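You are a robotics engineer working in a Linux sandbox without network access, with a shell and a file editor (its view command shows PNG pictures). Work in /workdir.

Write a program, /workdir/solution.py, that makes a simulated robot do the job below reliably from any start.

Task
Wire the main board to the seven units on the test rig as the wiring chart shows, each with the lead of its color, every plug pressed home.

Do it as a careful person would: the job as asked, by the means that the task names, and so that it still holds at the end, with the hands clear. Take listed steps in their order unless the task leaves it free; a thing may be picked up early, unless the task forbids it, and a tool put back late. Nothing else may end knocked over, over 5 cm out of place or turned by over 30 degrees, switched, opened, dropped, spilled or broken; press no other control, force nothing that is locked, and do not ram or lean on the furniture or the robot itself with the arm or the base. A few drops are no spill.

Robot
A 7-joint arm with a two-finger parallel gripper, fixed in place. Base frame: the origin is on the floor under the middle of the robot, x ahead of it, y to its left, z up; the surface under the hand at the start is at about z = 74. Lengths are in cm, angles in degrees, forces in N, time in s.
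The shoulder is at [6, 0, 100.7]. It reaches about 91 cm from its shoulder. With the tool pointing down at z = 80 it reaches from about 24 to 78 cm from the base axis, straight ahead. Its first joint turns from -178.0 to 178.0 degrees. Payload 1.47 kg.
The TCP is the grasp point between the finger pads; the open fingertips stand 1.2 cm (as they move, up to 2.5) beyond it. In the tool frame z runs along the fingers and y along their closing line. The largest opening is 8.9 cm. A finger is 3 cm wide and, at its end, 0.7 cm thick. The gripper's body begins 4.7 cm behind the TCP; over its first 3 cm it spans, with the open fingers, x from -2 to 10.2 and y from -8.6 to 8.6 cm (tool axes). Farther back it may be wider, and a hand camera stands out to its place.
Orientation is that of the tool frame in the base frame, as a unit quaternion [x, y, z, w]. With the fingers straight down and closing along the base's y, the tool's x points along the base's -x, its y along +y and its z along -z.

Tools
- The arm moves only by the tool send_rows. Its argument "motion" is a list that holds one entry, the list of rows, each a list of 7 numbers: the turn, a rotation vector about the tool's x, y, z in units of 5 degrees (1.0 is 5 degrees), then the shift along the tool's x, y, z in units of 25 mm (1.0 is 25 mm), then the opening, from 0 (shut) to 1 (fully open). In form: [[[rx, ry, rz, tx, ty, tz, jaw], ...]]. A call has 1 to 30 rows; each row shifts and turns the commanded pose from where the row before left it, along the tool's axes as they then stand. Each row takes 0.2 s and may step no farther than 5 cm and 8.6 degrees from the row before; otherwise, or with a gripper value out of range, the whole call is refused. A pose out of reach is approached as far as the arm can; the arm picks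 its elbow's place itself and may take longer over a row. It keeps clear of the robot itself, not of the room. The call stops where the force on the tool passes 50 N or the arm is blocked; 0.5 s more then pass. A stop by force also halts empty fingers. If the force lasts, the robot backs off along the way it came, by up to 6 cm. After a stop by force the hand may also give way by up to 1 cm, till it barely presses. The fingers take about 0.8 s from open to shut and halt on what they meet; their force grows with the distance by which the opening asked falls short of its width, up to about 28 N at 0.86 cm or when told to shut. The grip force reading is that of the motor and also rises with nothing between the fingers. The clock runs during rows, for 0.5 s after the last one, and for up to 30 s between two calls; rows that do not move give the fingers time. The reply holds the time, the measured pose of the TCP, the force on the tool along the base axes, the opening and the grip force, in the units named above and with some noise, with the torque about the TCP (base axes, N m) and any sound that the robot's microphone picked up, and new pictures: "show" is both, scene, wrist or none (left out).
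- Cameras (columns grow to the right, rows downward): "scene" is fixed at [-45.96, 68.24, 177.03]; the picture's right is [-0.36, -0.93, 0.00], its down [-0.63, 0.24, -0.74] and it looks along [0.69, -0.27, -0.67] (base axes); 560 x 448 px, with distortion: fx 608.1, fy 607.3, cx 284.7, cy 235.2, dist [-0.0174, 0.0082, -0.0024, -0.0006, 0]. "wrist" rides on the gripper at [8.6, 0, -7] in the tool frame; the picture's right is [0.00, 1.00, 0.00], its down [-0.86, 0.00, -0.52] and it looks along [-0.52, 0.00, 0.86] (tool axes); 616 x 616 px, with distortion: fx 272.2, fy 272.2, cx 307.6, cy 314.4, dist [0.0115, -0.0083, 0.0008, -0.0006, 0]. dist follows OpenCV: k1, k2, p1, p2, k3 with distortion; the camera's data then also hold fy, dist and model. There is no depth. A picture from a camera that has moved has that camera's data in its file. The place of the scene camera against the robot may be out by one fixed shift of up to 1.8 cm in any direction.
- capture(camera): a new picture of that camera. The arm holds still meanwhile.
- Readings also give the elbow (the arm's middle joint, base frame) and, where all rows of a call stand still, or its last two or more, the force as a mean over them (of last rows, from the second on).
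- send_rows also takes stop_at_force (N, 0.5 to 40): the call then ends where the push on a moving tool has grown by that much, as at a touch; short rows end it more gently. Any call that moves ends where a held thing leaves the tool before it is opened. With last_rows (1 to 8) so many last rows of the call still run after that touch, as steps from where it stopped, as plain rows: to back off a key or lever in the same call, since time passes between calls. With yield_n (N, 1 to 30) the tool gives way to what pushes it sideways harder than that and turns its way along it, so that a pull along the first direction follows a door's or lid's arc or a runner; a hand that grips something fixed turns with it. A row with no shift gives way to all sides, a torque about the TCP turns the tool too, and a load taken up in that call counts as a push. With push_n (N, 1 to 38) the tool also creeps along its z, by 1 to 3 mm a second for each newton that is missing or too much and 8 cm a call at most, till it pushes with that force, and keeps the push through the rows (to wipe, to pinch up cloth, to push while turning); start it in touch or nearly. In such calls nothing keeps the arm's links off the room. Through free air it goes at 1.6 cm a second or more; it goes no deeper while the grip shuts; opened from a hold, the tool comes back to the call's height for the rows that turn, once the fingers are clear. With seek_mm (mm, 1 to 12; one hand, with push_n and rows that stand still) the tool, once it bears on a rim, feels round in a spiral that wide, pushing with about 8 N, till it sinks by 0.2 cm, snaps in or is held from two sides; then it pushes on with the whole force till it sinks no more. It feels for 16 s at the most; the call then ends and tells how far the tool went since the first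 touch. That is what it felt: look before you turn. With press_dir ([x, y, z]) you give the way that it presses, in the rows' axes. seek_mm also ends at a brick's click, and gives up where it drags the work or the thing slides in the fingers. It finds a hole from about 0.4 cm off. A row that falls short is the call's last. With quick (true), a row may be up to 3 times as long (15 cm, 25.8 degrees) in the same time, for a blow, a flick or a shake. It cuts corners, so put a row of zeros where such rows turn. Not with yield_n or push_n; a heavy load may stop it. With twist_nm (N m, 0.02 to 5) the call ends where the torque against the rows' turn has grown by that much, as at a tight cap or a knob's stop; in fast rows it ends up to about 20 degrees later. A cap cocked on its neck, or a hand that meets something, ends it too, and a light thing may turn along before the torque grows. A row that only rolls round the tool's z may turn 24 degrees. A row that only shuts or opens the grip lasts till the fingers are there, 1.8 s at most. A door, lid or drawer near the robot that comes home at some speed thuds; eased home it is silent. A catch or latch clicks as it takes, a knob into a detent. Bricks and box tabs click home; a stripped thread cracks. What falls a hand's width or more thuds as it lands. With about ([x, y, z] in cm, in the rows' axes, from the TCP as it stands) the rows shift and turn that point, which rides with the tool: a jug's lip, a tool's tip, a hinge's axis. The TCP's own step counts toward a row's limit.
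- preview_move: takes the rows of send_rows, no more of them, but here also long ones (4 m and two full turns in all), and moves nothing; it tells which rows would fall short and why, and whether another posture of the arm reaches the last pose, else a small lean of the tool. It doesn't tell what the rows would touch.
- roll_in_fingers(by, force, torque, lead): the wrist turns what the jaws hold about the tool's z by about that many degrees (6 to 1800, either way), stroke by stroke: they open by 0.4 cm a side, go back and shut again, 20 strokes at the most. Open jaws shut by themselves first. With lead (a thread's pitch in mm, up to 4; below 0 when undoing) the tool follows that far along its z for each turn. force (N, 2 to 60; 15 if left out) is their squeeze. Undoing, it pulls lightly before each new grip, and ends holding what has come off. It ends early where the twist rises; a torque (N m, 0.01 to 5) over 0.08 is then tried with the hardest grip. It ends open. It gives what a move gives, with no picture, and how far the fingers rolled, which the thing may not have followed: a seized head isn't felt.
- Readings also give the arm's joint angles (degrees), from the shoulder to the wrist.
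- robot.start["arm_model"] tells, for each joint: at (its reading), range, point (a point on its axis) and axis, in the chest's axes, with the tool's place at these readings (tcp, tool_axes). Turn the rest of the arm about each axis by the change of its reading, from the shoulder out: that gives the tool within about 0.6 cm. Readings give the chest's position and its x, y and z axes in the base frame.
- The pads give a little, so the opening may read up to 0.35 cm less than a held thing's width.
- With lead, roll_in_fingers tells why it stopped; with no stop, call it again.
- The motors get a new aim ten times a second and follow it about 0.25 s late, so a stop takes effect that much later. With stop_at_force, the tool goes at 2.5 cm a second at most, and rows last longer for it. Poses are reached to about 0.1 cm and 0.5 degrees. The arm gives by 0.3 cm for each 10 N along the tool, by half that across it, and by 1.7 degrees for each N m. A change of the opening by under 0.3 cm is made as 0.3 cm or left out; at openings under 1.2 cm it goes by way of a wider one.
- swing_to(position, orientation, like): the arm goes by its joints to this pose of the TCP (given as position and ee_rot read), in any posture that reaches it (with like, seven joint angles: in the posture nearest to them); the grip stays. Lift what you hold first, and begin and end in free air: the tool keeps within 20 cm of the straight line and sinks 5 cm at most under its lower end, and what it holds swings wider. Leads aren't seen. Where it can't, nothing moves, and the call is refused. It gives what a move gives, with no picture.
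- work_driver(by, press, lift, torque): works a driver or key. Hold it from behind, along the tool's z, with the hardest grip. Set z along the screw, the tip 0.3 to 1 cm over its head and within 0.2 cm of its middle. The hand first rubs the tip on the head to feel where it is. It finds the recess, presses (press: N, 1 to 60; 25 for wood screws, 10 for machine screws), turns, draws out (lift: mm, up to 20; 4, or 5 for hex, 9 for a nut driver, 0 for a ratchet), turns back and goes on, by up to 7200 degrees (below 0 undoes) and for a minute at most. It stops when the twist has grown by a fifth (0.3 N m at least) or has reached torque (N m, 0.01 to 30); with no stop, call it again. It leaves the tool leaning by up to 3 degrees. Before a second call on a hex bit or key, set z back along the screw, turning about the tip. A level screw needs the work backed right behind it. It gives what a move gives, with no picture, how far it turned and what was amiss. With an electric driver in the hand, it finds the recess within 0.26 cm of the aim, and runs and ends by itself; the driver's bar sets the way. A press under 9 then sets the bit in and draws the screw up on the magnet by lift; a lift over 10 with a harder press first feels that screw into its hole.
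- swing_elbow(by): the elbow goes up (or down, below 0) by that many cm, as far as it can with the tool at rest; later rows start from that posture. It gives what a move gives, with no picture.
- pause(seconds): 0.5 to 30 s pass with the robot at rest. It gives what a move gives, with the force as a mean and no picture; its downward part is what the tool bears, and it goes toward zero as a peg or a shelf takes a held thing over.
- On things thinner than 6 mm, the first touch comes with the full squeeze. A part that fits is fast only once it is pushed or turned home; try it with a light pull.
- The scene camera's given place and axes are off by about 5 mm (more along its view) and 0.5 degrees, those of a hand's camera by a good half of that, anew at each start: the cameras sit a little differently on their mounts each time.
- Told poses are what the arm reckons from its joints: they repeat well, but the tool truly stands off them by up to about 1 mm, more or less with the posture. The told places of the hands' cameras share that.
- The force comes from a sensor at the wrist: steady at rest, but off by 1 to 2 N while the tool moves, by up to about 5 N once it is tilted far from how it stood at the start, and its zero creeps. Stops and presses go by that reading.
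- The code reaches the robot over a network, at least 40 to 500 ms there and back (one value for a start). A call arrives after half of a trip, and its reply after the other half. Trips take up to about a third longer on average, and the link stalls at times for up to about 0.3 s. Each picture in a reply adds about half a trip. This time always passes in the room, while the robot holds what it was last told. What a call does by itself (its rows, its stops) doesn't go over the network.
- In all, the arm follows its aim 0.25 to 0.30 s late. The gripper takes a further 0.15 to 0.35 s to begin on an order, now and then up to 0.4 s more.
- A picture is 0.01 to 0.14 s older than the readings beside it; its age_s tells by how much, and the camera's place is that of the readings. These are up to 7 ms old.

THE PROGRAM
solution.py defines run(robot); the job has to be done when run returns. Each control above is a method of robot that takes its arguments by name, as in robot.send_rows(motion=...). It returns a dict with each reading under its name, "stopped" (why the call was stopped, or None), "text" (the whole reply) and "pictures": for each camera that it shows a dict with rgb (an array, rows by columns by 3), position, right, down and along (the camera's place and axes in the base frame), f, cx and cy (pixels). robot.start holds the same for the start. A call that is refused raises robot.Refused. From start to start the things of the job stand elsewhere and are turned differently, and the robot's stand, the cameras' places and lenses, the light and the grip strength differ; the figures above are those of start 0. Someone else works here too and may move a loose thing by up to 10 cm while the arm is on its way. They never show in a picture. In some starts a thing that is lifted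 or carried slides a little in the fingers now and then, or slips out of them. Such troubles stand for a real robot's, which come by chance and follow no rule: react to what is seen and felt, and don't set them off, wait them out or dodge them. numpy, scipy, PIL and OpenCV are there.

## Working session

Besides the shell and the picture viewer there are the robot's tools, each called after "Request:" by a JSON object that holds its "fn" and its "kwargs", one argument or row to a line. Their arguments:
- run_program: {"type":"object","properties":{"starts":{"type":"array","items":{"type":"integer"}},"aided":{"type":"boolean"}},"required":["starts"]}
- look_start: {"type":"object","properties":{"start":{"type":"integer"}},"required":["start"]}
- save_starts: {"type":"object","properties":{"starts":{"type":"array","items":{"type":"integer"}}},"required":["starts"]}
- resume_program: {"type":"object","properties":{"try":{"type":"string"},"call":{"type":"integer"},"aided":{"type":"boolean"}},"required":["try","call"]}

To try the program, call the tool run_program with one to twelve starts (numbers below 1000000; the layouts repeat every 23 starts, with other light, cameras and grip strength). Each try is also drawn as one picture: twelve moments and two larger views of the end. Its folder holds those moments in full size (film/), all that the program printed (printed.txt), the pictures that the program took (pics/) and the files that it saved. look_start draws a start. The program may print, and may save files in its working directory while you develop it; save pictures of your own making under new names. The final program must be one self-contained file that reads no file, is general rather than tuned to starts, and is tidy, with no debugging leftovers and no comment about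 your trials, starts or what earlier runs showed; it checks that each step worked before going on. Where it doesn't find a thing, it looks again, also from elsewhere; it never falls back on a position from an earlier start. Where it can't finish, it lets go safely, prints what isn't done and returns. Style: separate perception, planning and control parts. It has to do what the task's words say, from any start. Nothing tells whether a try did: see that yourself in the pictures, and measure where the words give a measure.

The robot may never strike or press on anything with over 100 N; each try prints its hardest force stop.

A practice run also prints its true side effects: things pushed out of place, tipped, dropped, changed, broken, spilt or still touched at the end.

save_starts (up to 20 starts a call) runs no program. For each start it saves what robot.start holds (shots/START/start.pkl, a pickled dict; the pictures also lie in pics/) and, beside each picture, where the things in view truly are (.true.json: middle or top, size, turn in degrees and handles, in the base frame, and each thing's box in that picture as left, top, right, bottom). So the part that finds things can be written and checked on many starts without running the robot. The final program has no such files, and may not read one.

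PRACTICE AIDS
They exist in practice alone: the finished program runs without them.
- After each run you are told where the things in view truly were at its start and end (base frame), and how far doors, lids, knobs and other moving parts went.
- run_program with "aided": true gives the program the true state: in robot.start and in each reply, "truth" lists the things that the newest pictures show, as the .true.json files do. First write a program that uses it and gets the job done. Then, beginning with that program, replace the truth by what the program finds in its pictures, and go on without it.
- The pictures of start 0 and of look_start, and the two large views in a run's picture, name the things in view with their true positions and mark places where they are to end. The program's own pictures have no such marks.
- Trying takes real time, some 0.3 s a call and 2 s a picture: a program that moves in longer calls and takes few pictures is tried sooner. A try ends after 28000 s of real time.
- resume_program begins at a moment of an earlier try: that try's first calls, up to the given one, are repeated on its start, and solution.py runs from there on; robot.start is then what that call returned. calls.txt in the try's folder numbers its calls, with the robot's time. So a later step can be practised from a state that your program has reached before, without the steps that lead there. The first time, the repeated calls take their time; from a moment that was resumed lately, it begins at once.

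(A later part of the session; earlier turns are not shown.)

```bash
cd /workdir; cat src/a_geom.py src/b1_view.py src/b2_rig.py
```

```text
import contextlib
import functools
import itertools
from collections import namedtuple

import cv2
import numpy as np
from scipy.optimize import least_squares, linear_sum_assignment
from scipy.spatial.transform import Rotation

# ---------------------------------------------------------------- geometry

UP = np.array([0.0, 0.0, 1.0])
BENCH_Z = 74.0


class Pose(namedtuple("Pose", "p R")):
    """A rigid transform: position in cm and rotation matrix."""

    def __matmul__(self, other):
        return Pose(self.p + self.R @ other.p, self.R @ other.R)

    def inverse(self):
        return Pose(-self.R.T @ self.p, self.R.T)

    def out(self, points):
        """Points given in this frame, in the parent's frame."""
        return np.asarray(points, float) @ self.R.T + self.p

    def into(self, points):
        """Points given in the parent's frame, in this frame."""
        return (np.asarray(points, float) - self.p) @ self.R

    def moved(self, shift):
        """Shifted along the parent's axes."""
        return Pose(self.p + np.asarray(shift, float), self.R)

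    def at(self, point):
        """Shifted along its own axes."""
        return Pose(self.out(point), self.R)

    def turned(self, axis, degrees):
        """Turned about one of its own axes."""
        return Pose(self.p, self.R @ turn(axis, degrees))


STILL = Pose(np.zeros(3), np.eye(3))


def unit(vector):
    vector = np.asarray(vector, float)
    return vector / np.linalg.norm(vector, axis=-1, keepdims=True)


def turn(axis, degrees):
    return Rotation.from_rotvec(unit(axis) * np.radians(degrees)).as_matrix()


def rotvec(matrix):
    return Rotation.from_matrix(matrix).as_rotvec()


def from_rotvec(vector):
    return Rotation.from_rotvec(vector).as_matrix()


def angle_between(first, second):
    """The angle in degrees between two rotation matrices."""
    return float(np.degrees(np.linalg.norm(rotvec(first.T @ second))))


def axes(z, x):
    """The rotation whose third axis is z and whose first axis is nearest to x."""
    z = unit(z)
    y = unit(np.cross(z, x))
    return np.column_stack([np.cross(y, z), y, z])


def level(degrees):
    """The level unit vector with this heading."""
    return np.array([np.cos(np.radians(degrees)), np.sin(np.radians(degrees)), 0.0])


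def heading(vector):
    return float(np.degrees(np.arctan2(vector[1], vector[0])))


def wrap(degrees):
    return (degrees + 180.0) % 360.0 - 180.0


def ramp(values, zero, one):
    return np.clip((values - zero) / (one - zero), 0, 1)


def blend(first, second, share):
    return Pose(first.p + share * (second.p - first.p),
                first.R @ from_rotvec(share * rotvec(first.R.T @ second.R)))


def apart(first, second):
    """How far two poses are apart, with 6 degrees counting as 1 cm."""
    return float(np.linalg.norm(first.p - second.p)) + angle_between(first.R, second.R) / 6


def subdivide(start, waypoints, step, swing):
    """Poses along the waypoints, at most `step` cm and `swing` degrees apart."""
    poses = []
    for goal in waypoints:
        count = int(max(1, np.ceil(np.linalg.norm(goal.p - start.p) / step),
                        np.ceil(angle_between(start.R, goal.R) / swing)))
        poses += [blend(start, goal, (i + 1) / count) for i in range(count)]
        start = goal
    return poses


# ---------------------------------------------------------------- perception: pictures

# Each lead's plastic in dim light: its range of hue in degrees and its least saturation; then how bright light
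# shifts the hue and lowers the saturation. White is told apart otherwise.
HUES = {"red": (-14, 8, 0.52, 3, 0.12), "orange": (10, 33, 0.52, 8, 0.12), "yellow": (39, 62, 0.5, 6, 0.12),
        "green": (112, 140, 0.48, 0, 0.15), "blue": (218, 243, 0.54, -6, 0.06), "purple": (249, 295, 0.44, 0, 0.14)}
BENCH_TINT = np.array([0.79, 1.0, 1.16])    # the bench top's red, green and blue in neutral light
HAND_ROW = 520                              # the gripper's body fills the hand camera's picture from this row on


def balanced(rgb, gains):
    """The picture with its colour cast taken out; what is overexposed stays white."""
    rgb = rgb / 255
    return np.float32(np.maximum(np.minimum(rgb * gains, 1), rgb[..., 1:2] * ramp(rgb, 0.5, 1.0)))


class View:
    """A picture with the camera that took it."""

    def __init__(self, picture, mount=None, rig=None, gains=1.0):
        self.rgb, self.rig = picture["rgb"], rig
        self.matrix = np.array([[picture["f"], 0, picture["cx"]],
                                [0, picture.get("fy", picture["f"]), picture["cy"]], [0, 0, 1]])
        self.dist = np.array(picture.get("dist", np.zeros(5)), float)
        told = np.column_stack([picture["right"], picture["down"], picture["along"]])
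        self.told = Pose(np.array(picture["position"], float), from_rotvec(rotvec(told)))
        self.camera = self.told if mount is None else self.told @ mount
        self.hsv = cv2.cvtColor(cv2.GaussianBlur(balanced(self.rgb, gains), (0, 0), 0.6), cv2.COLOR_RGB2HSV)
        self.kept = {}

    def plain(self):
        """An image that is 1 where the camera looks past the rig."""
        rows, cols = np.indices(self.rgb.shape[:2])[:, ::2, ::2]
        places = self.on_level(np.column_stack([cols.ravel(), rows.ravel()]), BENCH_Z + 0.4)
        return cv2.resize(np.float32(~on_rig(self.rig, places)).reshape(rows.shape), self.rgb.shape[1::-1])

    def layers(self, colour):
        """An image of four layers: likeness to a lead's colour, darkness, not hidden by the hand, not before the rig."""
        if colour not in self.kept:
            clear = np.indices(self.rgb.shape[:2])[0] < HAND_ROW
            self.kept[colour] = np.float32(np.dstack([likeness(self, colour) * clear, darkness(self), clear, self.plain]))
        return self.kept[colour]

    def project(self, points, camera=None):
        """Pixels of points in the base frame; far outside the picture for what is behind the camera."""
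        local = (camera or self.camera).into(points)
        depth = np.maximum(local[..., 2], 1e-3)
        x, y = local[..., 0] / depth, local[..., 1] / depth
        k1, k2, p1, p2, k3 = self.dist
        r2 = np.minimum(x * x + y * y, 3.0)
        gain = 1 + r2 * (k1 + r2 * (k2 + r2 * k3))
        bent = np.stack([x * gain + 2 * p1 * x * y + p2 * (r2 + 2 * x * x),
                         y * gain + p1 * (r2 + 2 * y * y) + 2 * p2 * x * y], axis=-1)
        return np.clip(bent * np.diag(self.matrix)[:2] + self.matrix[:2, 2], -9999, 9999)

    def rays(self, pixels):
        flat = cv2.undistortPoints(np.asarray(pixels, float).reshape(-1, 1, 2), self.matrix, self.dist)[:, 0]
        return unit(np.column_stack([flat, np.ones(len(flat))]) @ self.camera.R.T)

    def on_level(self, pixels, z):
        """Where the pixels' rays meet the level plane at height z."""
        rays = self.rays(pixels)
        return self.camera.p + rays * (z - self.camera.p[2]) / np.minimum(rays[:, 2:], -1e-3)

    def scale(self, points):
        """Pixels per cm at these points."""
        return self.matrix[0, 0] / np.maximum(self.camera.into(points)[..., 2], 1.0)

    def sample(self, image, points):
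        """The image's values at a 2-D array of points; 0 outside the picture."""
        pixels = self.project(points).astype(np.float32)
        return cv2.remap(image, pixels[..., 0], pixels[..., 1], cv2.INTER_LINEAR)


def grid(frame, xs, ys):
    """Points in the frame's x-y plane; rows follow ys and columns follow xs."""
    x, y = np.meshgrid(xs, ys)
    return frame.out(np.stack([x, y, np.zeros_like(x)], axis=-1))


def hue_mask(hsv, low, high, saturation):
    return ((hsv[..., 0] - low) % 360 <= high - low) & (hsv[..., 1] >= saturation) & (hsv[..., 2] > 0.06)


def disc(radius):
    return cv2.getStructuringElement(cv2.MORPH_ELLIPSE, (2 * radius + 1, 2 * radius + 1))


def locate_board(view):
    """The rig's rough frame from the green main board in one picture, and how well the board shows."""
    pitch = 0.5
    xs, ys = np.arange(0, 100, pitch), np.arange(-80, 80, pitch)
    green = hue_mask(view.hsv, 115, 180, 0.35).astype(np.float32)
    flat = view.sample(green, grid(Pose(UP * (BENCH_Z + 1.8), np.eye(3)), xs, ys))
    offsets = grid(Pose(np.zeros(3), np.eye(3)), *[np.arange(-19, 19.1, pitch)] * 2)
    found = []
    for angle in range(0, 180, 3):
        beyond = np.maximum(abs(offsets @ level(angle)) - 14, abs(offsets @ level(angle + 90)) - 4.5)
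        inside, ring = beyond < 0, (beyond > 0.5) & (beyond < 3.5)
        scores = cv2.filter2D(flat, -1, inside / inside.sum() - 2 * ring / ring.sum(), borderType=cv2.BORDER_CONSTANT)
        _, score, _, (col, row) = cv2.minMaxLoc(scores)
        middle = np.array([xs[col], ys[row], BENCH_Z])
        facing = angle if level(angle + 90) @ middle > 0 else angle + 180
        found.append((Pose(middle + 1.8 * level(facing + 90), turn(UP, facing)), score))
    return max(found, key=lambda item: item[1])


# ---------------------------------------------------------------- perception: the rig

# The rig's frame: origin on the bench under J4, x along the row toward J7, y toward the units.
# The board's sockets come first, from J1 on; then the units' sockets, in the same direction.
COUNT = 7
SOCKETS = np.array([[3.6 * (i - 3), 0.0, 3.8] for i in range(COUNT)] +
                   [[6.4 * (i - 3), 6.8, 3.4] for i in range(COUNT)])
PATCH_PITCH = 0.05


def on_rig(rig, places, margin=0.0):
    return (abs(rig.into(places)[..., :2] - [0, 3.5]) < np.array([23, 11]) + margin).all(axis=-1)


def colour_gains(views, rig):
    """The factors for red, green and blue that give the bench round the rig its usual tint."""
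    points = grid(rig, np.arange(-45.0, 46), np.arange(-17.0, 15))
    colours = np.vstack([view.sample(np.float32(view.rgb[:HAND_ROW]), points)[~on_rig(rig, points, 2)] for view in views])
    lit = colours[(colours.min(axis=1) > 35) & (colours.max(axis=1) < 250)]
    return np.clip(BENCH_TINT / np.median(lit / lit[:, 1:2], axis=0), 0.75, 1.3) if len(lit) > 100 else 1.0


def grey(view):
    return view.rgb.astype(np.float32).mean(axis=2)


def peak(scores):
    """The column and row of the highest score, to a fraction of a pixel, and that score."""
    _, best, _, (col, row) = cv2.minMaxLoc(scores)
    place = np.array([col, row], float)
    if 0 < col < scores.shape[1] - 1 and 0 < row < scores.shape[0] - 1:
        for axis, (a, b) in enumerate((scores[row, [col - 1, col + 1]], scores[[row - 1, row + 1], col])):
            place[axis] += 0.5 * (a - b) / min(a - 2 * best + b, -1e-9)
    return place, best


def align_row(view, rig):
    """The rig's frame, refined by the row of white sockets, and how well they match."""
    pitch, reach = 0.1, 4.0
    xs, ys = np.arange(-13.2, 13.25, pitch), np.arange(-1.8, 1.85, pitch)
    x, y = np.meshgrid((xs + 1.8) % 3.6 - 1.8, ys)
    pattern = (np.maximum(abs(x), abs(y)) < 1.25) & (np.hypot(x, y) > 0.4) & (abs(xs) < 12.2)
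    whiteness = view.rgb.min(axis=2).astype(np.float32)
    found = []
    for angle in np.arange(-7.0, 7.1, 1.0):
        frame = rig @ Pose(UP * SOCKETS[0, 2], turn(UP, angle))
        flat = view.sample(whiteness, grid(frame, np.arange(xs[0] - reach, xs[-1] + reach, pitch),
                                           np.arange(ys[0] - reach, ys[-1] + reach, pitch)))
        place, score = peak(cv2.matchTemplate(flat, pattern.astype(np.float32), cv2.TM_CCOEFF_NORMED))
        found.append((Pose(frame.out(np.r_[place * pitch - reach, -SOCKETS[0, 2]]), frame.R), score))
    return max(found, key=lambda item: item[1])


def mouth_pattern(on_board, slot):
    """What a socket's mouth looks like: dark in white on the board, a bright rim in black at a unit."""
    x, y = np.meshgrid(*[np.arange(-0.95, 0.96, PATCH_PITCH)] * 2)
    beyond = np.maximum(abs(x) - 0.33, abs(y) - 0.72) if slot else np.hypot(x, y) - 0.34
    pattern = beyond > 0 if on_board else np.where(beyond > 0.06, 0.35, np.where(beyond > -0.03, 1.0, 0.0))
    return cv2.GaussianBlur(pattern.astype(np.float32), (0, 0), 1.2)


def spot_mouths(view, rig, reach):
    """For each socket mouth seen near its expected place: its number, its pixel and whether it is a slot."""
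    image, spots = grey(view), []
    steps = np.arange(-0.95 - reach, 0.96 + reach, PATCH_PITCH)
    for index, place in enumerate(SOCKETS):
        frame = rig @ Pose(place, np.eye(3))
        if view.scale(frame.p) < 9:
            continue
        patch = view.sample(image, grid(frame, steps, steps))
        matches = [peak(cv2.matchTemplate(patch, mouth_pattern(index < COUNT, slot), cv2.TM_CCOEFF_NORMED))
                   for slot in (False, True)]
        slot = bool(matches[1][1] > matches[0][1])
        shift, score = matches[slot]
        if score > (0.8 if index < COUNT else 0.55):
            spots.append((index, view.project(frame.out(np.r_[shift * PATCH_PITCH - reach, 0])), slot))
    return spots


def calibrate(views, rig):
    """The rig's frame and the hand camera's mounting error from views in different wrist poses.

    Each view's told pose is allowed a small error of its own. Also returns each socket's balance of votes for being
    a slot, and how many views agree with the result."""
    spreads = np.r_[0.25, 0.25, 0.5, 0.25, 0.25, 0.25, np.tile([0.08] * 3 + [0.15] * 3, len(views))]    # cm, degrees

    def apply(x):
        mount, *errors = (Pose(part[:3], from_rotvec(np.radians(part[3:]))) for part in x[4:].reshape(-1, 6))
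        for view, error in zip(views, errors):
            view.camera = view.told @ mount @ error
        return rig @ Pose(x[:3], turn(UP, x[3])), mount

    def residuals(x):
        frame, _ = apply(x)
        misses = [view.project(frame.out(SOCKETS[index])) - pixel for view, index, pixel, _ in spots]
        return np.r_[np.ravel(misses) / 0.2, x[4:] / spreads, (frame.p[2] - BENCH_Z) / 0.04]

    x = np.zeros(4 + len(spreads))
    frame, mount = apply(x)
    for reach in (0.9, 0.5):
        spots = [(view, *spot) for view in views for spot in spot_mouths(view, frame, reach)]
        x = least_squares(residuals, x, loss="soft_l1", f_scale=2.5).x
        frame, mount = apply(x)
    good = [(view, index, slot) for view, index, pixel, slot in spots
            if np.linalg.norm(view.project(frame.out(SOCKETS[index]), view.told @ mount) - pixel) < 5]
    slots = [sum(1 if slot else -1 for _, index, slot in good if index == i) for i in range(len(SOCKETS))]
    return frame, mount, slots, sum(sum(spot[0] is view for spot in good) >= 5 for view in views)
```

```bash
cd /workdir; cat src/b3_chart.py src/b4_plug.py
```

```text
# ---------------------------------------------------------------- perception: the wiring chart

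# The chart's frame: origin in the middle of its lower edge, x to the right, y up its face.
CHART_ROWS = 24.4 - 3.64 * np.arange(COUNT)


def standardised(image):
    image = image.astype(np.float32) - image.mean()
    return image / (np.linalg.norm(image) + 1e-6)


def chart_pattern(xs, ys):
    """How white the chart is where, leaving aside what its rows say."""
    x, y = np.meshgrid(xs, ys)
    rise = (y[..., None] - CHART_ROWS)
    pattern = np.where((abs(x) < 21) & (y > 0) & (y < 30), 1.0, 0.3)
    for left, right, middle, half, shade in ((-19.7, -14.1, 0, 1.5, 0.25), (-14.1, 5, -0.75, 0.5, 0.3),
                                             (-9, 0, 0.7, 0.6, 0.7), (8, 16.5, 0, 0.9, 0.6)):
        pattern[(x > left) & (x < right) & (abs(rise - middle).min(axis=2) < half)] = shade
    pattern[(abs(x + 0.9) < 18.3) & (abs(y - 28.2) < 1.2)] = 0.55
    return cv2.GaussianBlur(pattern.astype(np.float32), (0, 0), 1.0)


def locate_chart(view, rig):
    """The chart's frame behind the rig, and how well it matches."""
    def frame(x):
        return rig @ Pose(np.r_[x[:2], 0], turn(UP, x[2]) @ turn([1, 0, 0], 60))

    pitch, reach = 0.33, 18.0
    xs, ys = np.arange(-23, 23, pitch), np.arange(-1, 32, pitch)
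    pattern = chart_pattern(xs, ys)
    whiteness = cv2.GaussianBlur(view.rgb.min(axis=2).astype(np.float32), (0, 0), 2.0)
    found = []
    for depth, yaw in itertools.product(np.arange(14, 36, 1.0), np.arange(-24, 25, 3.0)):
        flat = view.sample(whiteness, grid(frame([0, depth, yaw]), np.arange(xs[0] - reach, xs[-1] + reach, pitch), ys))
        place, score = peak(cv2.matchTemplate(flat, pattern, cv2.TM_CCOEFF_NORMED))
        found.append((score, np.r_[([0, depth, 0] + (place[0] * pitch - reach) * level(yaw))[:2], yaw]))

    def misses(x):
        return (standardised(view.sample(whiteness, grid(frame(x), xs, ys))) - standardised(pattern)).ravel()

    def slopes(x):
        return np.column_stack([misses(x + step) - misses(x - step) for step in 0.1 * np.eye(3)]) / 0.2

    best = least_squares(misses, max(found, key=lambda item: item[0])[1], slopes, max_nfev=30)
    return frame(best.x), 1 - best.cost


def word(view, frame, half_width, half_height):
    """The word printed round the frame's origin, cut to its ink and brought to one size."""
    patch = view.sample(grey(view), grid(frame, np.linspace(-half_width, half_width, 240),
                                         np.linspace(half_height, -half_height, 56)))
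    ink = 1 - patch / (cv2.dilate(patch, np.ones((56, 25), np.uint8)) + 1)
    ink /= np.percentile(ink, 97) + 1e-3
    cols = np.flatnonzero(ink[18:38].max(axis=0) > 0.6)
    inked = ink[:, 60:180].mean(axis=1) > 0.2
    rows = np.flatnonzero(inked & (np.cumsum(~inked) == np.cumsum(~inked)[28]))
    if len(cols) < 20 or len(rows) < 8:
        return np.zeros((16, 96), np.float32)
    cut = cv2.resize(ink[rows[0]:rows[-1] + 1, cols[0]:cols[-1] + 1], (96, 16), interpolation=cv2.INTER_AREA)
    return standardised(cv2.GaussianBlur(cut, (0, 0), 1.2))


def read_chart(chart_view, chart, rig_view, rig):
    """For each board socket its lead's colour and its unit's place in the row, and how sure that is."""
    names = list(HUES) + ["white"]
    shares = np.zeros((COUNT, len(names)))
    for row, y in enumerate(CHART_ROWS):
        bar = chart_view.sample(chart_view.rgb.astype(np.float32) / 255,
                                grid(chart, np.linspace(-12, 3, 40), y - 0.75 + np.linspace(-0.15, 0.15, 3)))
        hsv = cv2.cvtColor(bar, cv2.COLOR_RGB2HSV)
        shares[row] = [hue_mask(hsv, low - 4, high + 4, 0.35).mean() for low, high, *_ in HUES.values()] + \
                      [(hsv[..., 1] < 0.33).mean()]
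    charted = [word(chart_view, chart @ Pose(np.array([12.2, y, 0]), np.eye(3)), 6.7, 1.2) for y in CHART_ROWS]
    labels = [word(rig_view, rig @ Pose(place - [0, 2.35, 0], np.eye(3)), 2.92, 0.68) for place in SOCKETS[COUNT:]]
    alike = np.array([[(first * second).sum() for second in labels] for first in charted])
    rows, colours = linear_sum_assignment(-shares)
    units = linear_sum_assignment(-alike)[1]
    rivals = np.where(np.eye(COUNT, dtype=bool)[units], -1, alike).max(axis=1)
    return ([(names[colour], int(place)) for colour, place in zip(colours, units)],
            min(shares[rows, colours].min() / 2, np.sort(alike[rows, units] - rivals)[1]))


# ---------------------------------------------------------------- perception: plugs and leads

# A plug's frame: origin in the middle of its body, z toward its pin, y across its wider faces.
ROUND_BODY, FLAT_BODY = np.array([0.7, 0.7, 1.2]), np.array([0.6, 0.9, 1.2])
PIN_LENGTH, BOOT_LENGTH = 0.9, 0.9
# The motions that a fit may use, as shifts along and turns about the plug's own axes.
ANY_WAY = np.eye(6)
IN_SOCKET = np.array([[0, 0, 1, 0, 0, 0], [0, 1.5, 0, 1, 0, 0], [-1.5, 0, 0, 0, 1, 0], [0, 0, 0, 0, 0, 1]])

Lead = namedtuple("Lead", "colour body board unit")


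def likeness(view, colour):
    """How much each pixel looks like a lead's plastic, from 0 to 1."""
    hue, saturation, value = np.moveaxis(view.hsv, 2, 0)
    if colour != "white":
        low, high, least, drift, fade = HUES[colour]
        if colour == "green":       # its shaded faces have the hue of the main board
            high = high + 20 * view.plain
        return (ramp(abs(wrap(hue - (low + high) / 2 - drift * ramp(value, 0.6, 1.0))) - (high - low) / 2, 3, -3)
                * ramp(saturation - least + fade * ramp(value, 0.3, 0.75), -0.1, 0.1) * ramp(value, 0.04, 0.08))
    bench = hue_mask(view.hsv, 185, 220, 0.1).astype(np.float32) + 1e-6
    around = cv2.blur(np.dstack([saturation * bench, value * bench, bench]), (61, 61))
    tint, shine = around[..., 0] / around[..., 2], around[..., 1] / around[..., 2]
    bluish = abs(wrap(hue - 205)) < 70
    return (ramp(saturation / np.where(bluish, np.clip(tint, 0.12, 0.4), 0.4), 0.65, 0.35)
            * ramp(value / (shine + 1e-3), 0.3, 0.5)).astype(np.float32)


def darkness(view):
    """How much each pixel looks like a plug's black boot, from 0 to 1."""
    value = view.hsv[..., 2]
    around = cv2.morphologyEx(value, cv2.MORPH_CLOSE, np.ones((31, 31), np.uint8))
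    return ramp(value / np.clip(around, 0.1, 0.6), 0.55, 0.2)


def coverage(rgb, alike, pitch):
    """The share of each pixel that a plug covers, from the mix of its colour with the bench's."""
    inner = cv2.erode(np.uint8(alike > 0.8), disc(round(0.2 / pitch))) > 0
    if min(inner.sum(), (alike < 0.2).sum()) < 3:
        return alike
    colours = [np.median(rgb[inner], axis=0), np.median(rgb[alike < 0.2], axis=0)]
    own, bench = np.moveaxis(np.maximum(rgb @ np.linalg.pinv(colours), 0), 2, 0)
    share = np.maximum(own / (own + bench + 0.03), own / np.maximum(cv2.dilate(own, disc(round(0.2 / pitch))), 0.4))
    return ramp(share, 0.25, 0.75) * cv2.dilate(alike, disc(round(0.45 / pitch)))


def ray_gap(origins, rays, half):
    """By how much each ray passes outside a box round the origin; below 0 where it goes through."""
    a, b = [1, 2, 0], [2, 0, 1]
    first, second = rays[a], rays[b]
    gaps = abs(origins[a] * second - origins[b] * first) - half[a, None] * abs(second) - half[b, None] * abs(first)
    return (gaps / np.sqrt(first ** 2 + second ** 2 + 1e-9)).max(axis=0)


class Outline:
    """The pictures round one place, against which a plug's pose is scored and fitted."""

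    def __init__(self, views, lead, centre, pitch):
        self.lead, self.pitch = lead, pitch
        steps = np.arange(-2.9, 2.91, pitch)
        parts = []
        for view in views:
            points = grid(Pose(centre, axes(centre - view.camera.p, view.camera.R[:, 0])), steps, steps)
            blur = 0.5 * pitch * view.scale(centre)
            layers, rgb = (view.sample(cv2.GaussianBlur(image, (0, 0), blur), points)
                           for image in (view.layers(lead.colour), np.float32(view.rgb) / 255))
            if pitch < 0.1 and lead.colour != "white":
                layers[..., 0] += layers[..., 3] * (coverage(rgb, layers[..., 0].copy(), pitch) - layers[..., 0])
            rays = unit(points.reshape(-1, 3) - view.camera.p)
            soft = np.hypot(0.7 * pitch, 0.8 / view.scale(centre))
            parts.append(np.column_stack([layers.reshape(-1, 4), rays, np.tile(np.r_[view.camera.p, soft], (len(rays), 1))]))
        table = np.vstack(parts)
        table = table[table[:, 2] > 0.99].T.astype(np.float32)
        self.colour, self.dark, _, self.plain = table[:4]
        self.rays, self.origins, self.soft = table[4:7], table[7:10], table[10]

    def draw(self, pose):
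        """Where a plug in this pose shows its colour, its boot and its pin, and each ray's gap to its body."""
        R, body = pose.R.T.astype(np.float32), self.lead.body
        origins, rays = R @ (self.origins - pose.p[:, None].astype(np.float32)), R @ self.rays

        def cover(along, half, rounding):
            gap = ray_gap(origins - np.float32([[0], [0], [along]]), rays, np.float32(half) - rounding) - rounding
            return 0.5 - 0.5 * np.tanh(gap / (1.2 * self.soft)), gap

        shell, gap = cover(0, body, 0.25)
        boot = cover(-body[2] - BOOT_LENGTH / 2, [0.33, 0.33, BOOT_LENGTH / 2], 0.25)[0]
        pin = cover(body[2] + PIN_LENGTH / 2, [*np.where(body[:2] > 0.8, 0.6, 0.2), PIN_LENGTH / 2], 0.12)[0]
        cord = cover(-body[2] - BOOT_LENGTH - 0.5, [0.2, 0.2, 0.6], 0.15)[0]
        boot = boot * (1 - np.where(origins[2] > -body[2], shell, cord * (origins[2] < -body[2] - BOOT_LENGTH)))
        pin = pin * (1 - shell * (origins[2] < body[2]))
        return np.maximum(shell * (1 - pin), cord) * (1 - boot), boot, pin, gap

    def misses(self, pose):
        """Colour missing inside the body, colour beyond it before the bare bench, and light on the boot."""
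        shell, boot, pin, _ = self.draw(pose)
        excused = np.maximum(1 - self.plain, pin) if self.lead.colour == "white" else 0.7 * (1 - self.plain)
        colour = (shell - self.colour) * np.where(shell < self.colour, 1 - excused, 1)
        return self.pitch * np.r_[colour, 0.7 * np.maximum(boot - self.dark, 0)]

    def cost(self, pose):
        return float((self.misses(pose) ** 2).sum())

    def fit(self, pose, freedom, rounds, height=None):
        """The best pose near this one; with `height`, its lowest point stays that far over the bench."""
        def nudged(step):
            moved = pose @ Pose(step[:3], from_rotvec(step[3:]))
            return moved if height is None else moved.moved(UP * (height - hover(self.lead, moved)))

        for _ in range(rounds):
            misses = self.misses(nudged(np.zeros(6)))
            slopes = np.array([self.misses(nudged(0.02 * step)) - misses for step in freedom]) / 0.02
            pose = nudged(-np.linalg.solve(slopes @ slopes.T + 0.02 * np.eye(len(freedom)), slopes @ misses) @ freedom)
        return pose

    def quality(self, pose):
        """Near 1 where the colour fills the outline and ends at it, and the boot is dark."""
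        shell, boot, _, gap = self.draw(pose)
        inside, ring = (shell > 0.8) & (gap < 0), ((gap > 0.15) & (gap < 0.5)) * (0.1 + self.plain)
        if inside.sum() * self.pitch ** 2 < 1.0:
            return 0.0
        pale = ((boot > 0.6) * (1 - self.dark)).sum() / ((boot > 0.6).sum() + 0.1 / self.pitch ** 2)
        return float(self.colour[inside].mean() - (self.colour * ring).sum() / (ring.sum() + 1e-3) - 0.3 * pale)


def hover(lead, plug):
    """How high a plug's lowest point is over the bench."""
    slopes = abs(plug.R[2])
    body, tip = slopes @ lead.body, -plug.R[2, 2] * (lead.body[2] + PIN_LENGTH) + 0.15
    return plug.p[2] - max(body, tip) - BENCH_Z


def plug_axes(yaw, pitch=0.0, roll=0.0):
    """A plug that points along a heading, dipped by `pitch`; without roll its x is up."""
    return axes(level(yaw), UP) @ turn([0, 1, 0], -pitch) @ turn(UP, roll)


def dip_of(plug):
    return float(-np.degrees(np.arcsin(np.clip(plug.R[2, 2], -1, 1))))


def sliding(plug, tipping=False):
    """A plug's motions over the bench: two level shifts, a turn about the vertical and maybe a change of its dip."""
    turns = [UP, level(heading(plug.R[:, 2]) + 90)][:1 + tipping] @ plug.R
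    return np.block([[plug.R[:2], np.zeros((2, 3))], [np.zeros_like(turns), turns]])


def fit_lying(view, lead, centre):
    """The pose of a plug that lies flat near a place, and its quality."""
    rough = Outline([view], lead, centre, 0.2)
    guesses = sorted((Pose(centre, plug_axes(yaw)) for yaw in range(0, 360, 20)), key=rough.cost)
    best = min((rough.fit(guess, sliding(guess), 5) for guess in guesses[:2]), key=rough.cost)
    fine = Outline([view], lead, best.p, 0.09)
    pose = fine.fit(best, sliding(best), 5)
    return pose, fine.quality(pose)


def settled(outline, plug):
    """A plug on the bench mostly lies level across, and often along too: the plainest pose that fits about as well."""
    dip, options = dip_of(plug), [(plug, 0.45)]
    for roll, tipping in itertools.product((0, 90), (False, True)):
        if (outline.lead.body is FLAT_BODY and abs(dip) < 45) if tipping else -12 < dip < 6:
            guess = Pose(plug.p, plug_axes(heading(plug.R[:, 2]), tipping * dip, roll))
            options.append((outline.fit(guess, sliding(guess, tipping), 5, 0.0), 0.15 * tipping))
    return min(options, key=lambda option: outline.cost(option[0]) + option[1])[0]


def fit_standing(views, lead, centre):
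    """The pose of a plug in whatever attitude near a place, and its quality."""
    rough = Outline(views, lead, centre, 0.2)
    guesses = sorted((Pose(centre, plug_axes(*angles))
                      for angles in itertools.product(range(0, 360, 20), (0, 30, 60), (0, 45, 90, 135))), key=rough.cost)
    pose = min((rough.fit(guess, ANY_WAY, 5) for guess in guesses[:10]), key=lambda fit: rough.cost(fit) + max(fit.R[2, 2], 0))
    fine = Outline(views, lead, pose.p, 0.09)
    pose = fine.fit(pose, ANY_WAY, 4)
    height = 0.0 if hover(lead, pose) < 0.35 else None
    pose = min((fine.fit(pose.turned(UP, roll), ANY_WAY, 6, height) for roll in (0, 45, 90, 135)), key=fine.cost)
    if height is not None:
        pose = settled(fine, pose)
    return pose, fine.quality(pose)


def follow_plug(view, lead, plug, width):
    """A known plug's pose after a small shift over the bench; None if it no longer shows there.

    `width` is the size of its body along the pose's y."""
    lead = lead._replace(body=np.array([lead.body[:2].sum() - width / 2, width / 2, lead.body[2]]))
    pose = plug
    for pitch in (0.25, 0.09):
        outline = Outline([view], lead, pose.p, pitch)
        pose = outline.fit(pose, sliding(pose), 5, hover(lead, plug))
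    return pose if outline.quality(pose) > 0.45 and np.linalg.norm(pose.p - plug.p) < 1.5 else None


def presence(views, lead, socket, seat, mouths):
    """How clearly a plug shows in its socket; well below 0 where it doesn't, or the socket's bare mouth does.

    A white plug stands out poorly from the board's white sockets."""
    rough, fine = (Outline(views, lead, seat.p, pitch) for pitch in (0.2, 0.1))
    pose = fine.fit(min((rough.fit(seat.turned(UP, roll), IN_SOCKET, 3)
                         for roll in ((0,) if lead.body is FLAT_BODY else (0, 30, 60))), key=rough.cost), IN_SOCKET, 5)
    return fine.quality(pose) + 0.3 * (lead.colour == "white" and socket < COUNT) - mouths.count((socket, lead.body is FLAT_BODY))


def blobs(view, lead, z):
    """The pixels at which something of the lead's colour and of a plug's size shows, about at height z."""
    shown, dark = np.moveaxis(np.uint8(view.layers(lead.colour)[..., :2] > [0.5, 0.2]), 2, 0)
    boots = dark & cv2.morphologyEx(shown, cv2.MORPH_CLOSE, disc(6)) & (view.plain > 0.5)
    depth = cv2.distanceTransform(shown | boots, cv2.DIST_L2, 5)
    peaks = (depth >= cv2.dilate(depth, disc(5))) & (depth > 1.9)
    if not peaks.any():
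        return []
    pixels = np.argwhere(peaks)[:, ::-1]
    scales = view.scale(view.on_level(pixels, z))
    radii = depth[peaks] / scales
    found = []
    for index in np.argsort(-radii):
        pixel, scale = pixels[index], scales[index]
        if 0.42 < radii[index] < 1.7 and all(np.linalg.norm(pixel - other) > 1.8 * scale for other in found):
            near = np.argwhere(depth > 0.6 * radii[index] * scale)[:, ::-1]
            found.append(near[np.linalg.norm(near - pixel, axis=1) < 1.5 * scale].mean(axis=0))
    return found


def crossing(first, first_ray, second, second_ray):
    """The point at which two rays come nearest, and how far apart they are there."""
    depths = np.linalg.lstsq(np.column_stack([first_ray, -second_ray]), second - first, rcond=None)[0]
    a, b = first + depths[0] * first_ray, second + depths[1] * second_ray
    return (a + b) / 2, float(np.linalg.norm(a - b))


def lying_plugs(view, lead, allowed):
    """The lead's plugs that one view shows on the bench, the clearest first."""
    found = []
    for pixel in blobs(view, lead, BENCH_Z + 0.7):
        place = view.on_level([pixel], BENCH_Z + lead.body[0])[0]
        if allowed(place, view):
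            found.append(fit_lying(view, lead, place))
    return distinct(found, 0.6)


def standing_plugs(views, lead, allowed):
    """The lead's plugs in whatever attitude, from two views, the clearest first.

    Parts of the rig can look much like a plug, so one that lies there has to show more clearly."""
    rays = [[view.rays([pixel])[0] for pixel in blobs(view, lead, BENCH_Z + 1.2)] for view in views]
    found = []
    for first, second in itertools.product(*rays):
        place, miss = crossing(views[0].camera.p, first, views[1].camera.p, second)
        if miss < 0.8 and -0.3 < place[2] - BENCH_Z < 10 and all(allowed(place, view) for view in views):
            found.append(fit_standing(views, lead, place))
    return distinct([(pose, quality - 0.17 * on_rig(views[0].rig, pose.p))
                     for pose, quality in found if allowed(pose.p, views[0])], 0.55)


def distinct(found, least):
    kept = []
    for pose, quality in sorted(found, key=lambda item: -item[1]):
        if quality > least and all(np.linalg.norm(pose.p - other.p) > 1.5 for other in kept):
            kept.append(pose)
    return kept[:2]


def foreign(view, others, points):
    """How much each of these points looks like one of the other leads, leaving aside the grey fringes of things."""
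    shown = [cv2.morphologyEx(view.layers(other.colour)[..., 0], cv2.MORPH_OPEN,
                              np.ones((2, 2) if other.colour == "white" else (1, 1))) for other in others]
    return np.max([view.sample(image, points) for image in shown] + [0 * points[..., 0]], axis=0)


def crowded(view, plug, others):
    """Whether another lead lies where the fingers would come down beside this plug."""
    floor = Pose(np.r_[plug.p[:2], BENCH_Z + 0.3], axes(UP, plug.R[:, 2]))
    return foreign(view, others, grid(floor, np.arange(-1.8, 0.8, 0.1), np.arange(-2.3, 2.31, 0.1))).mean() > 0.025


def buried_length(view, lead, ends, others):
    """For how many cm other leads lie over the cord between these two plugs."""
    pitch = 0.15
    first, last = (end.out([0, 0, -2.2]) * [1, 1, 0] + UP * (BENCH_Z + 0.25) for end in ends)
    points = grid(Pose(first, axes(UP, last - first)), np.arange(0, np.linalg.norm(last - first) + pitch, pitch),
                  np.arange(-60, 61) * pitch)
    own = view.sample(view.layers(lead.colour), points)[..., 0]
    rows = np.arange(len(own))
    bends = 0.05 * (rows[:, None] - rows) ** 2.0
    cost, buried = 0.3 * abs(rows - 60.0), np.zeros(len(rows))
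    for shown, covered in zip(own.T, np.maximum(foreign(view, others, points) - own, 0).T):
        origin = np.argmin(cost + bends, axis=1)
        cost, buried = cost[origin] + bends[rows, origin] + 1 - shown, buried[origin] + covered * pitch
    return float(buried[np.argmin(cost + 0.3 * abs(rows - 60.0))])
```

```bash
cd /workdir; cat src/c_kin.py src/d_arm.py
```

```text
# ---------------------------------------------------------------- planning: the arm

# Spheres that cover wrist, gripper body and camera, in the tool frame: x, y, z, radius.
HAND = np.array([[0, 0, -25, 4.2], [0, 0, -20, 4.0], [0, 0, -15, 4.0], [0, 2.3, -10.5, 3.2], [0, -2.3, -10.5, 3.2],
                 [0, 3.4, -6.3, 2.2], [0, -3.4, -6.3, 2.2], [0, 0, -6.5, 2.2], [9.0, 0, -7.8, 2.2], [6.0, 0, -10.0, 1.2]])
# Spheres that cover one finger; y counts outward from its pad.
FINGER = np.array([[x, 0.35, z, 0.35] for x in (-1.2, -0.4, 0.4, 1.2) for z in (2.15, 1.3, 0.4)] +
                  [[x, y, z, r] for x in (-0.8, 0.8) for y, z, r in ((0.7, -0.8, 0.7), (1.0, -2.2, 0.9), (2.0, -3.8, 1.3))])
FINGER_REACH, FINGER_WIDTH = 2.45, 3.0
SHOULDER = np.array([6.0, 0.0, 100.7])
MAST = np.array([-8.0, 21.5])       # where a post rises from the robot's stand


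class Kinematics:
    """The arm's model; every method works on a batch of postures (degrees)."""

    def __init__(self, start):
        model = start["arm_model"]
        chest = Pose(np.array(start["chest position"], float), np.array(start["chest axes"], float).T)
        self.zero = np.array(model["at"], float)
        self.low, self.high = np.array(model["range"], float).T
        self.points = chest.out(model["point"])
        self.axes = unit(np.array(model["axis"], float) @ chest.R.T)
        self.cross = np.array([np.cross(np.eye(3), axis) for axis in self.axes])
        self.tool = Pose(chest.out(model["tcp"]),
                         from_rotvec(rotvec(chest.R @ np.array(model["tool_axes"], float).T)))

    def forward(self, q):
        """Tool positions and rotations, and each joint's point and axis."""
        count = len(q)
        angles = np.radians(q - self.zero)[:, :, None, None]
        joints = np.eye(3) + np.sin(angles) * self.cross + (1 - np.cos(angles)) * (self.cross @ self.cross)
        R, shift = np.tile(np.eye(3), (count, 1, 1)), np.zeros((count, 3))
        points, directions = np.empty((count, 7, 3)), np.empty((count, 7, 3))
        for i in range(7):
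            points[:, i], directions[:, i] = R @ self.points[i] + shift, R @ self.axes[i]
            R = R @ joints[:, i]
            shift = points[:, i] - R @ self.points[i]
        return R @ self.tool.p + shift, R @ self.tool.R, points, directions

    def inverse(self, pose, q, rounds):
        """Least joint motion from q to the pose, as the arm itself resolves it; also the miss in cm."""
        for remaining in range(rounds, -1, -1):
            p, R, points, directions = self.forward(q)
            error = np.hstack([(pose.p - p) / 30, rotvec(pose.R @ R.transpose(0, 2, 1))])
            if not remaining:
                return q, 30 * np.linalg.norm(error, axis=1)
            Jt = np.concatenate([np.cross(directions, p[:, None] - points) / 30, directions], axis=2)
            step = (Jt @ np.linalg.solve(Jt.transpose(0, 2, 1) @ Jt + 1e-3 * np.eye(6), error[..., None]))[..., 0]
            step *= np.minimum(1, 0.4 / (np.abs(step).max(axis=1, keepdims=True) + 1e-9))
            q = np.clip(q + np.degrees(step), self.low, self.high)

    def postures(self, pose, near):
        """A spread of distinct postures that reach the pose."""
        bearing = heading(pose.p - self.points[0])
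        seeds = [near] + [[wrap(bearing - swivel * side), side * (20 + 0.5 * abs(swivel)), swivel * side, 100,
                           roll, pitch, spin]
                          for swivel in (-60, -30, 0, 30, 60) for side in (1, -1)
                          for roll, pitch in ((0, 70), (80, 70), (-80, 70), (150, 30), (-150, 30))
                          for spin in (-110, 0, 110)]
        q, miss = self.inverse(pose, np.array(seeds, float), 22)
        kept = []
        for posture in q[miss < 0.05]:
            if all(np.abs(posture - other).max() > 12 for other in kept):
                kept.append(posture)
        return np.array(kept).reshape(-1, 7)

    def spheres(self, q):
        """Centres and radii of spheres that cover elbow, forearm, wrist and hand."""
        p, R, points, a = self.forward(q)
        elbow, wrist = points[:, 3], points[:, 5]
        links = [(elbow, 5.5), (elbow - 6 * a[:, 3], 5.5), (wrist - 25 * a[:, 4], 5.0),
                 (wrist - 25 * a[:, 4] - 6 * a[:, 3], 5.0), (wrist - 17 * a[:, 4], 4.8),
                 (wrist - 9 * a[:, 4] - 3 * a[:, 5], 4.5), (wrist + a[:, 5], 4.0), (wrist - 4.5 * a[:, 5], 4.2)]
        hand = p[:, None] + HAND[:, :3] @ R.transpose(0, 2, 1)
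        return (np.concatenate([np.stack([c for c, _ in links], axis=1), hand], axis=1),
                np.r_[[r for _, r in links], HAND[:, 3]])

    def self_clearance(self, centres, radii):
        """The gap between the arm's outer parts and its own column, stand and upper arm."""
        shoulder, outer, size = self.points[0], centres[:, 6:], radii[6:]
        nearest = shoulder + UP * np.clip(outer[..., 2:] - shoulder[2], -100, 0)
        column = np.linalg.norm(outer - nearest, axis=2) - size - 9.0
        limb = centres[:, :1] - shoulder
        share = np.clip(((outer - shoulder) * limb).sum(2) / (limb ** 2).sum(2), 0, 1)
        upper = np.linalg.norm(outer - shoulder - share[..., None] * limb, axis=2) - size - 7.5
        hand = np.linalg.norm(centres[:, 11:, None] - centres[:, None, 2:6], axis=3) - radii[11:, None] - radii[2:6]
        mast = np.linalg.norm(centres[..., :2] - MAST, axis=2) - radii - 4.5
        return np.minimum.reduce([np.minimum(column, upper).min(axis=1), mast.min(axis=1), hand.min(axis=(1, 2)) + 1.0])


class Room:
    """What the arm must keep off: the bench top and a set of boxes."""

    def __init__(self, boxes=()):
        self.boxes = dict(boxes)

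    def put(self, name, frame, low, high):
        low, high = np.array(low, float), np.array(high, float)
        self.boxes[name] = (Pose(frame.out((low + high) / 2), frame.R), (high - low) / 2)

    def box_gap(self, points):
        gap = np.full(points.shape[:-1], np.inf)
        for frame, half in self.boxes.values():
            beyond = np.abs(frame.into(points)) - half
            gap = np.minimum(gap, np.linalg.norm(np.maximum(beyond, 0), axis=-1) + np.minimum(beyond.max(axis=-1), 0))
        return gap

    def gap(self, points):
        return np.minimum(points[..., 2] - BENCH_Z, self.box_gap(points))

    def hand_gap(self, tool, opening=None):
        """The clearance of the hand at this pose; with an opening, that of its fingers too."""
        spheres = HAND + [0, 0, 0, 0.2]
        if opening is not None:
            finger = FINGER + [0, opening / 2, 0, 0]
            spheres = np.vstack([spheres, finger, finger * [1, -1, 1, 1]])
        return float((self.gap(tool.out(spheres[:, :3])) - spheres[:, 3]).min())

    def plugs(self):
        """The room with only the seated plugs in it, which go by their sockets' numbers."""
        return Room({name: box for name, box in self.boxes.items() if name in range(len(SOCKETS))})


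class Planner:
    """Chooses postures in which a tool path stays reachable and clear, and ways to get into them."""

    def __init__(self, kinematics, room):
        self.kinematics, self.room = kinematics, room
        self.arches = Room()    # where connected cords stand; only a hand that plugs in may go there
        self.random = np.random.default_rng(0)

    def margin(self, q):
        """The smallest reserve of each posture, in cm or what counts as much; below 0 is unsafe."""
        model = self.kinematics
        centres, radii = model.spheres(q)
        gaps = self.room.gap(centres) - radii
        hand = gaps[:, -len(HAND):].min(axis=1)
        limits = np.minimum(q - model.low, model.high - q).min(axis=1)
        return np.minimum.reduce([gaps[:, :-len(HAND)].min(axis=1) - 2.0, np.where(hand < 0, hand - 2, np.inf),
                                  model.self_clearance(centres, radii) - 2.0, (limits - 2) / 3, (q[:, 3] - 25) / 4])

    def follow(self, q, start, waypoints):
        """The margins when the tool goes along the waypoints from each of the postures q."""
        worst, q = np.full(len(q), np.inf), q.copy()
        for pose in subdivide(start, waypoints, 4.0, 10.0):
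            live = worst >= -2
            if not live.any():
                break
            before = q[live]
            q[live], miss = self.kinematics.inverse(pose, before, 3)
            jump = np.abs(q[live] - before).max(axis=1)
            worst[live] = np.minimum.reduce([worst[live], self.margin(q[live]), np.where(miss > 0.3, -9, np.inf),
                                             (50 - jump) / 5])
        return worst

    def spares_cords(self, start, waypoints):
        """Whether the hand keeps off the cords' arches on its way, as far as the way's ends allow."""
        gaps = [self.arches.hand_gap(pose, 3.0) for pose in [start] + subdivide(start, waypoints, 4.0, 15.0)]
        return min(gaps) > min(1.0, gaps[0], gaps[-1]) - 0.5

    def starts(self, now, waypoints, reserve):
        """Postures at the first waypoint from which the rest can be followed, the best first."""
        q = self.kinematics.postures(waypoints[0], now)
        if not len(q):
            return q
        margins = np.minimum(self.margin(q), self.follow(q, waypoints[0], waypoints[1:]))
        elbow = self.kinematics.forward(q)[2][:, 3, 2] - self.kinematics.points[0, 2]
        worth = np.minimum(margins, 3.0) + np.minimum(elbow, 20) / 12 - np.abs(q - now).max(axis=1) / 100
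        return q[[index for index in np.argsort(-worth) if margins[index] >= reserve]]

    def swing_margin(self, starts, goals):
        """The margins of straight joint moves, which must stay high and near the straight line."""
        shares = np.linspace(0, 1, 15)[:, None, None]
        q = (starts + shares * (goals - starts)).reshape(-1, 7)
        tips = self.kinematics.forward(q)[0].reshape(len(shares), -1, 3)
        astray = np.linalg.norm(tips - tips[0] - shares * (tips[-1] - tips[0]), axis=2)
        sunk = np.minimum(tips[0, :, 2], tips[-1, :, 2]) - tips[..., 2]
        centres, radii = self.kinematics.spheres(q)
        low = (np.minimum(self.room.gap(centres) - 4, self.arches.gap(centres) - 1) - radii).min(axis=1)
        margins = np.array([np.minimum(self.margin(q), low).reshape(len(shares), -1),
                            self.room.gap(tips) - 8, self.arches.gap(tips) - 4, 16 - astray, 3.5 - sunk])
        return (margins[:, 1:] - np.minimum(margins[:, :1], 0) * (1.5 - 1.5 * shares[1:, 0])).min(axis=(0, 1))

    def swings(self, now, goal):
        """Postures to swing through in order to reach the goal; empty if no safe way is found."""
        if self.swing_margin(now[None], goal[None])[0] >= 0:
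            return [goal]
        for stops, spread in ((1, 15), (1, 35), (2, 20), (2, 40)):
            shares = np.linspace(0, 1, stops + 2)[:, None, None]
            chains = now + shares * (goal - now) + np.zeros((1, 300, 7))
            chains[1:-1] += self.random.normal(0, spread, (1, 300, 7)) + self.random.normal(0, 8, (stops, 300, 7))
            safe = np.minimum.reduce([self.swing_margin(a, b) for a, b in zip(chains, chains[1:])]) >= 0
            safe &= (chains[1:-1, :, 3] < 145).all(axis=0)
            if safe.any():
                lengths = np.abs(np.diff(chains, axis=0)).max(axis=2).sum(axis=0)
                return list(chains[1:, np.argmin(np.where(safe, lengths, np.inf))])
        return []


# ---------------------------------------------------------------- control: the arm


class Setback(Exception):
    """A step did not go as planned; the caller looks again and retries."""


class Arm:
    """Sends moves to the robot and keeps its latest readings."""

    FULL_OPENING = 8.9
    # Pushes in N: a pin that has not begun to sink has missed; a plug is home; no push is harder.
    TRIAL_PUSH, HOME_PUSH, HARDEST_PUSH = 16.0, 20.0, 30.0

    def __init__(self, robot, room):
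        self.robot = robot
        self.planner = Planner(Kinematics(robot.start), room)
        self.opening = robot.start["width"]
        self.sounds = ""
        self.note(robot.start)

    def note(self, reply):
        self.pose = Pose(np.array(reply["position"], float), Rotation.from_quat(reply["ee_rot"]).as_matrix())
        self.q = np.array(reply["joint angles"], float)
        self.width = reply["width"]
        self.sounds += str(reply.get("heard") or "")
        return reply

    def motion(self, steps):
        """The rows for steps that are each given in the tool's frame."""
        jaw = float(np.clip(self.opening / self.FULL_OPENING, 0, 1))
        return [[[*(np.degrees(rotvec(step.R)) / 5).tolist(), *(step.p / 2.5).tolist(), jaw] for step in steps]]

    def steps(self, poses):
        return [first.inverse() @ second for first, second in zip([self.pose] + poses, poses)]

    def send(self, steps, **options):
        """Runs one call; returns its reply. Only a touch that was asked for may end it early."""
        reply = self.note(self.robot.send_rows(motion=self.motion(steps), **options))
        if reply["stopped"] and not options:
            raise Setback(f"the arm was stopped: {reply['stopped']}")
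        return reply

    def move(self, waypoints, step=4.5):
        """Goes through the waypoints in straight lines."""
        poses = subdivide(self.pose, waypoints, step, 8.0)
        for first in range(0, len(poses), 30):
            part = poses[first:first + 30]
            reply = self.send(self.steps(part))
            if apart(self.pose, part[-1]) > (0.3 if "out of reach" in reply["text"] else 2.5):
                raise Setback("the arm fell short of its aim")

    def feel(self, goal, step, force):
        """Goes slowly toward a pose till the tool touches something; tells whether it did."""
        poses = subdivide(self.pose, [goal], step, 4.0)
        return any(self.send(self.steps(poses[first:first + 30]), stop_at_force=force)["stopped"]
                   for first in range(0, len(poses), 30))

    def can_follow(self, waypoints, reserve=0.0):
        """Whether the arm gets along the waypoints as it stands, by the planner's and by the robot's own reckoning."""
        return (self.planner.follow(self.q[None], self.pose, waypoints)[0] >= reserve
                and "would fall short" not in self.robot.preview_move(motion=self.motion(self.steps(waypoints[:30])))["text"])

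    def nudge(self, shift, rock=0.0):
        """Shifts the commanded pose, which differs from the true one under load, and turns it about the tool's y.

        Returns the force felt then."""
        reply = self.send([Pose(self.pose.R.T @ shift, turn([0, 1, 0], rock))] + [STILL] * 3)
        return np.array(reply.get("mean force", reply["ft_force"]), float)

    def wait(self, seconds):
        self.note(self.robot.pause(seconds=seconds))

    def jaws(self, opening):
        self.opening = opening
        self.send([STILL] * 2)

    def clasp(self, width):
        """Shuts the fingers little by little on something that is fixed, while the hand gives way to it."""
        rest = self.nudge(np.zeros(3))
        for self.opening in (*np.arange(self.width - 0.35, width - 0.7, -0.35), 0):
            reply = self.send([STILL] * 4, yield_n=3)
            if reply["stopped"] or np.linalg.norm(reply["ft_force"] - rest) > 15:
                raise Setback("something is in the way of the fingers")

    def picture(self, camera="wrist"):
        """A picture, taken once the arm has come to rest."""
        self.wait(0.5)
        reply = self.robot.capture(camera=camera)
        self.sounds += str(reply.get("heard") or "")
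        return reply["pictures"][camera]

    def press(self, tip, aim, toward, rocks, aligned=False):
        """Pushes a held plug's pin (`tip`, in the tool frame) down toward `aim`, step by step, and eases off again.

        Sideways forces are given way to, except along `toward` until the pin is in, since the plug could buckle in
        the fingers that way. A plug that sticks is turned by the `rocks`. A pin that may miss its socket, not being
        known to be `aligned`, is not pushed hard till it sinks. Returns how far it sank after the first touch."""
        start, commanded, force = self.pose.p, np.zeros(3), np.zeros(3)
        rest, heard, touch, sunk, rocks = self.nudge(np.zeros(3)), len(self.sounds), None, 0.0, list(rocks)
        while commanded[2] > -4 and self.pose.out(tip)[2] > aim[2] - 0.6:
            home = "snap" in self.sounds[heard:]
            if force[2] >= (self.HOME_PUSH if home else self.HARDEST_PUSH if aligned or sunk > 0.07 else self.TRIAL_PUSH):
                break
            rock = rocks.pop(0) if rocks and force[2] > self.HOME_PUSH else 0.0
            step = 0.02 * force * [1, 1, 0] - (self.pose.R @ (turn([0, 1, 0], rock) @ tip - tip) if rock else 0.25 * UP)
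            if sunk < 0.3 and not home:
                step -= toward * (toward @ (0.02 * force + 0.8 * (self.pose.out(tip) - aim)))
            commanded += step
            force = self.nudge(step, rock) - rest
            if touch is None and force[2] > 2.5:
                touch = self.pose.out(tip)[2]
            sunk = 0.0 if touch is None else touch - self.pose.out(tip)[2]
        self.nudge(self.pose.p - start - commanded)
        return sunk

    def rise(self):
        """Goes up to the height for travel; a stretched arm draws in on the way."""
        top, inward = raised(self.pose), -6 * unit(self.pose.p * [1, 1, 0])
        if top.p[2] > self.pose.p[2] + 1:
            self.move([top if self.planner.follow(self.q[None], self.pose, [top])[0] > -2 else top.moved(inward)])

    def swing(self, posture):
        position, R = self.planner.kinematics.forward(posture[None])[:2]
        reply = self.note(self.robot.swing_to(position=position[0].tolist(), like=posture.tolist(),
                                              orientation=Rotation.from_matrix(R[0]).as_quat().tolist()))
        if reply["stopped"]:
            raise Setback(f"the arm was stopped: {reply['stopped']}")

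    def reach(self, way, reserve=0.5):
        """Brings the tool to a way's first pose, in a posture that suits the rest; tells whether there is one."""
        turning, onward = angle_between(way[0].R, self.pose.R), way[1:] + [raised(way[-1])]
        near = np.linalg.norm(way[0].p - self.pose.p) < 16 and turning < 70
        lead_in = [way[0]] if near else [raised(self.pose), raised(way[0]), way[0]]
        if turning < 110 and self.planner.spares_cords(self.pose, lead_in) and self.can_follow(lead_in + onward, 2.0):
            self.move(lead_in)
            return True
        for posture in self.planner.starts(self.q, [raised(way[0]), way[0]] + onward, reserve)[:4]:
            self.rise()
            try:
                stops = self.planner.swings(self.q, posture)
                for stop in stops:
                    self.swing(stop)
            except self.robot.Refused:
                continue
            if stops and self.can_follow([way[0]] + onward):
                self.move([way[0]])
                return True
        return False

    def reach_any(self, ways):
        """Goes to the start of the first of these ways that is clear and that the arm can follow, and returns it."""
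        for way in ways:
            if min(room.hand_gap(pose, 3.0) for pose in way for room in (self.planner.room, self.planner.arches)) > 2:
                if self.reach(way):
                    return way
        raise Setback("the arm finds no pose from which to look")
```

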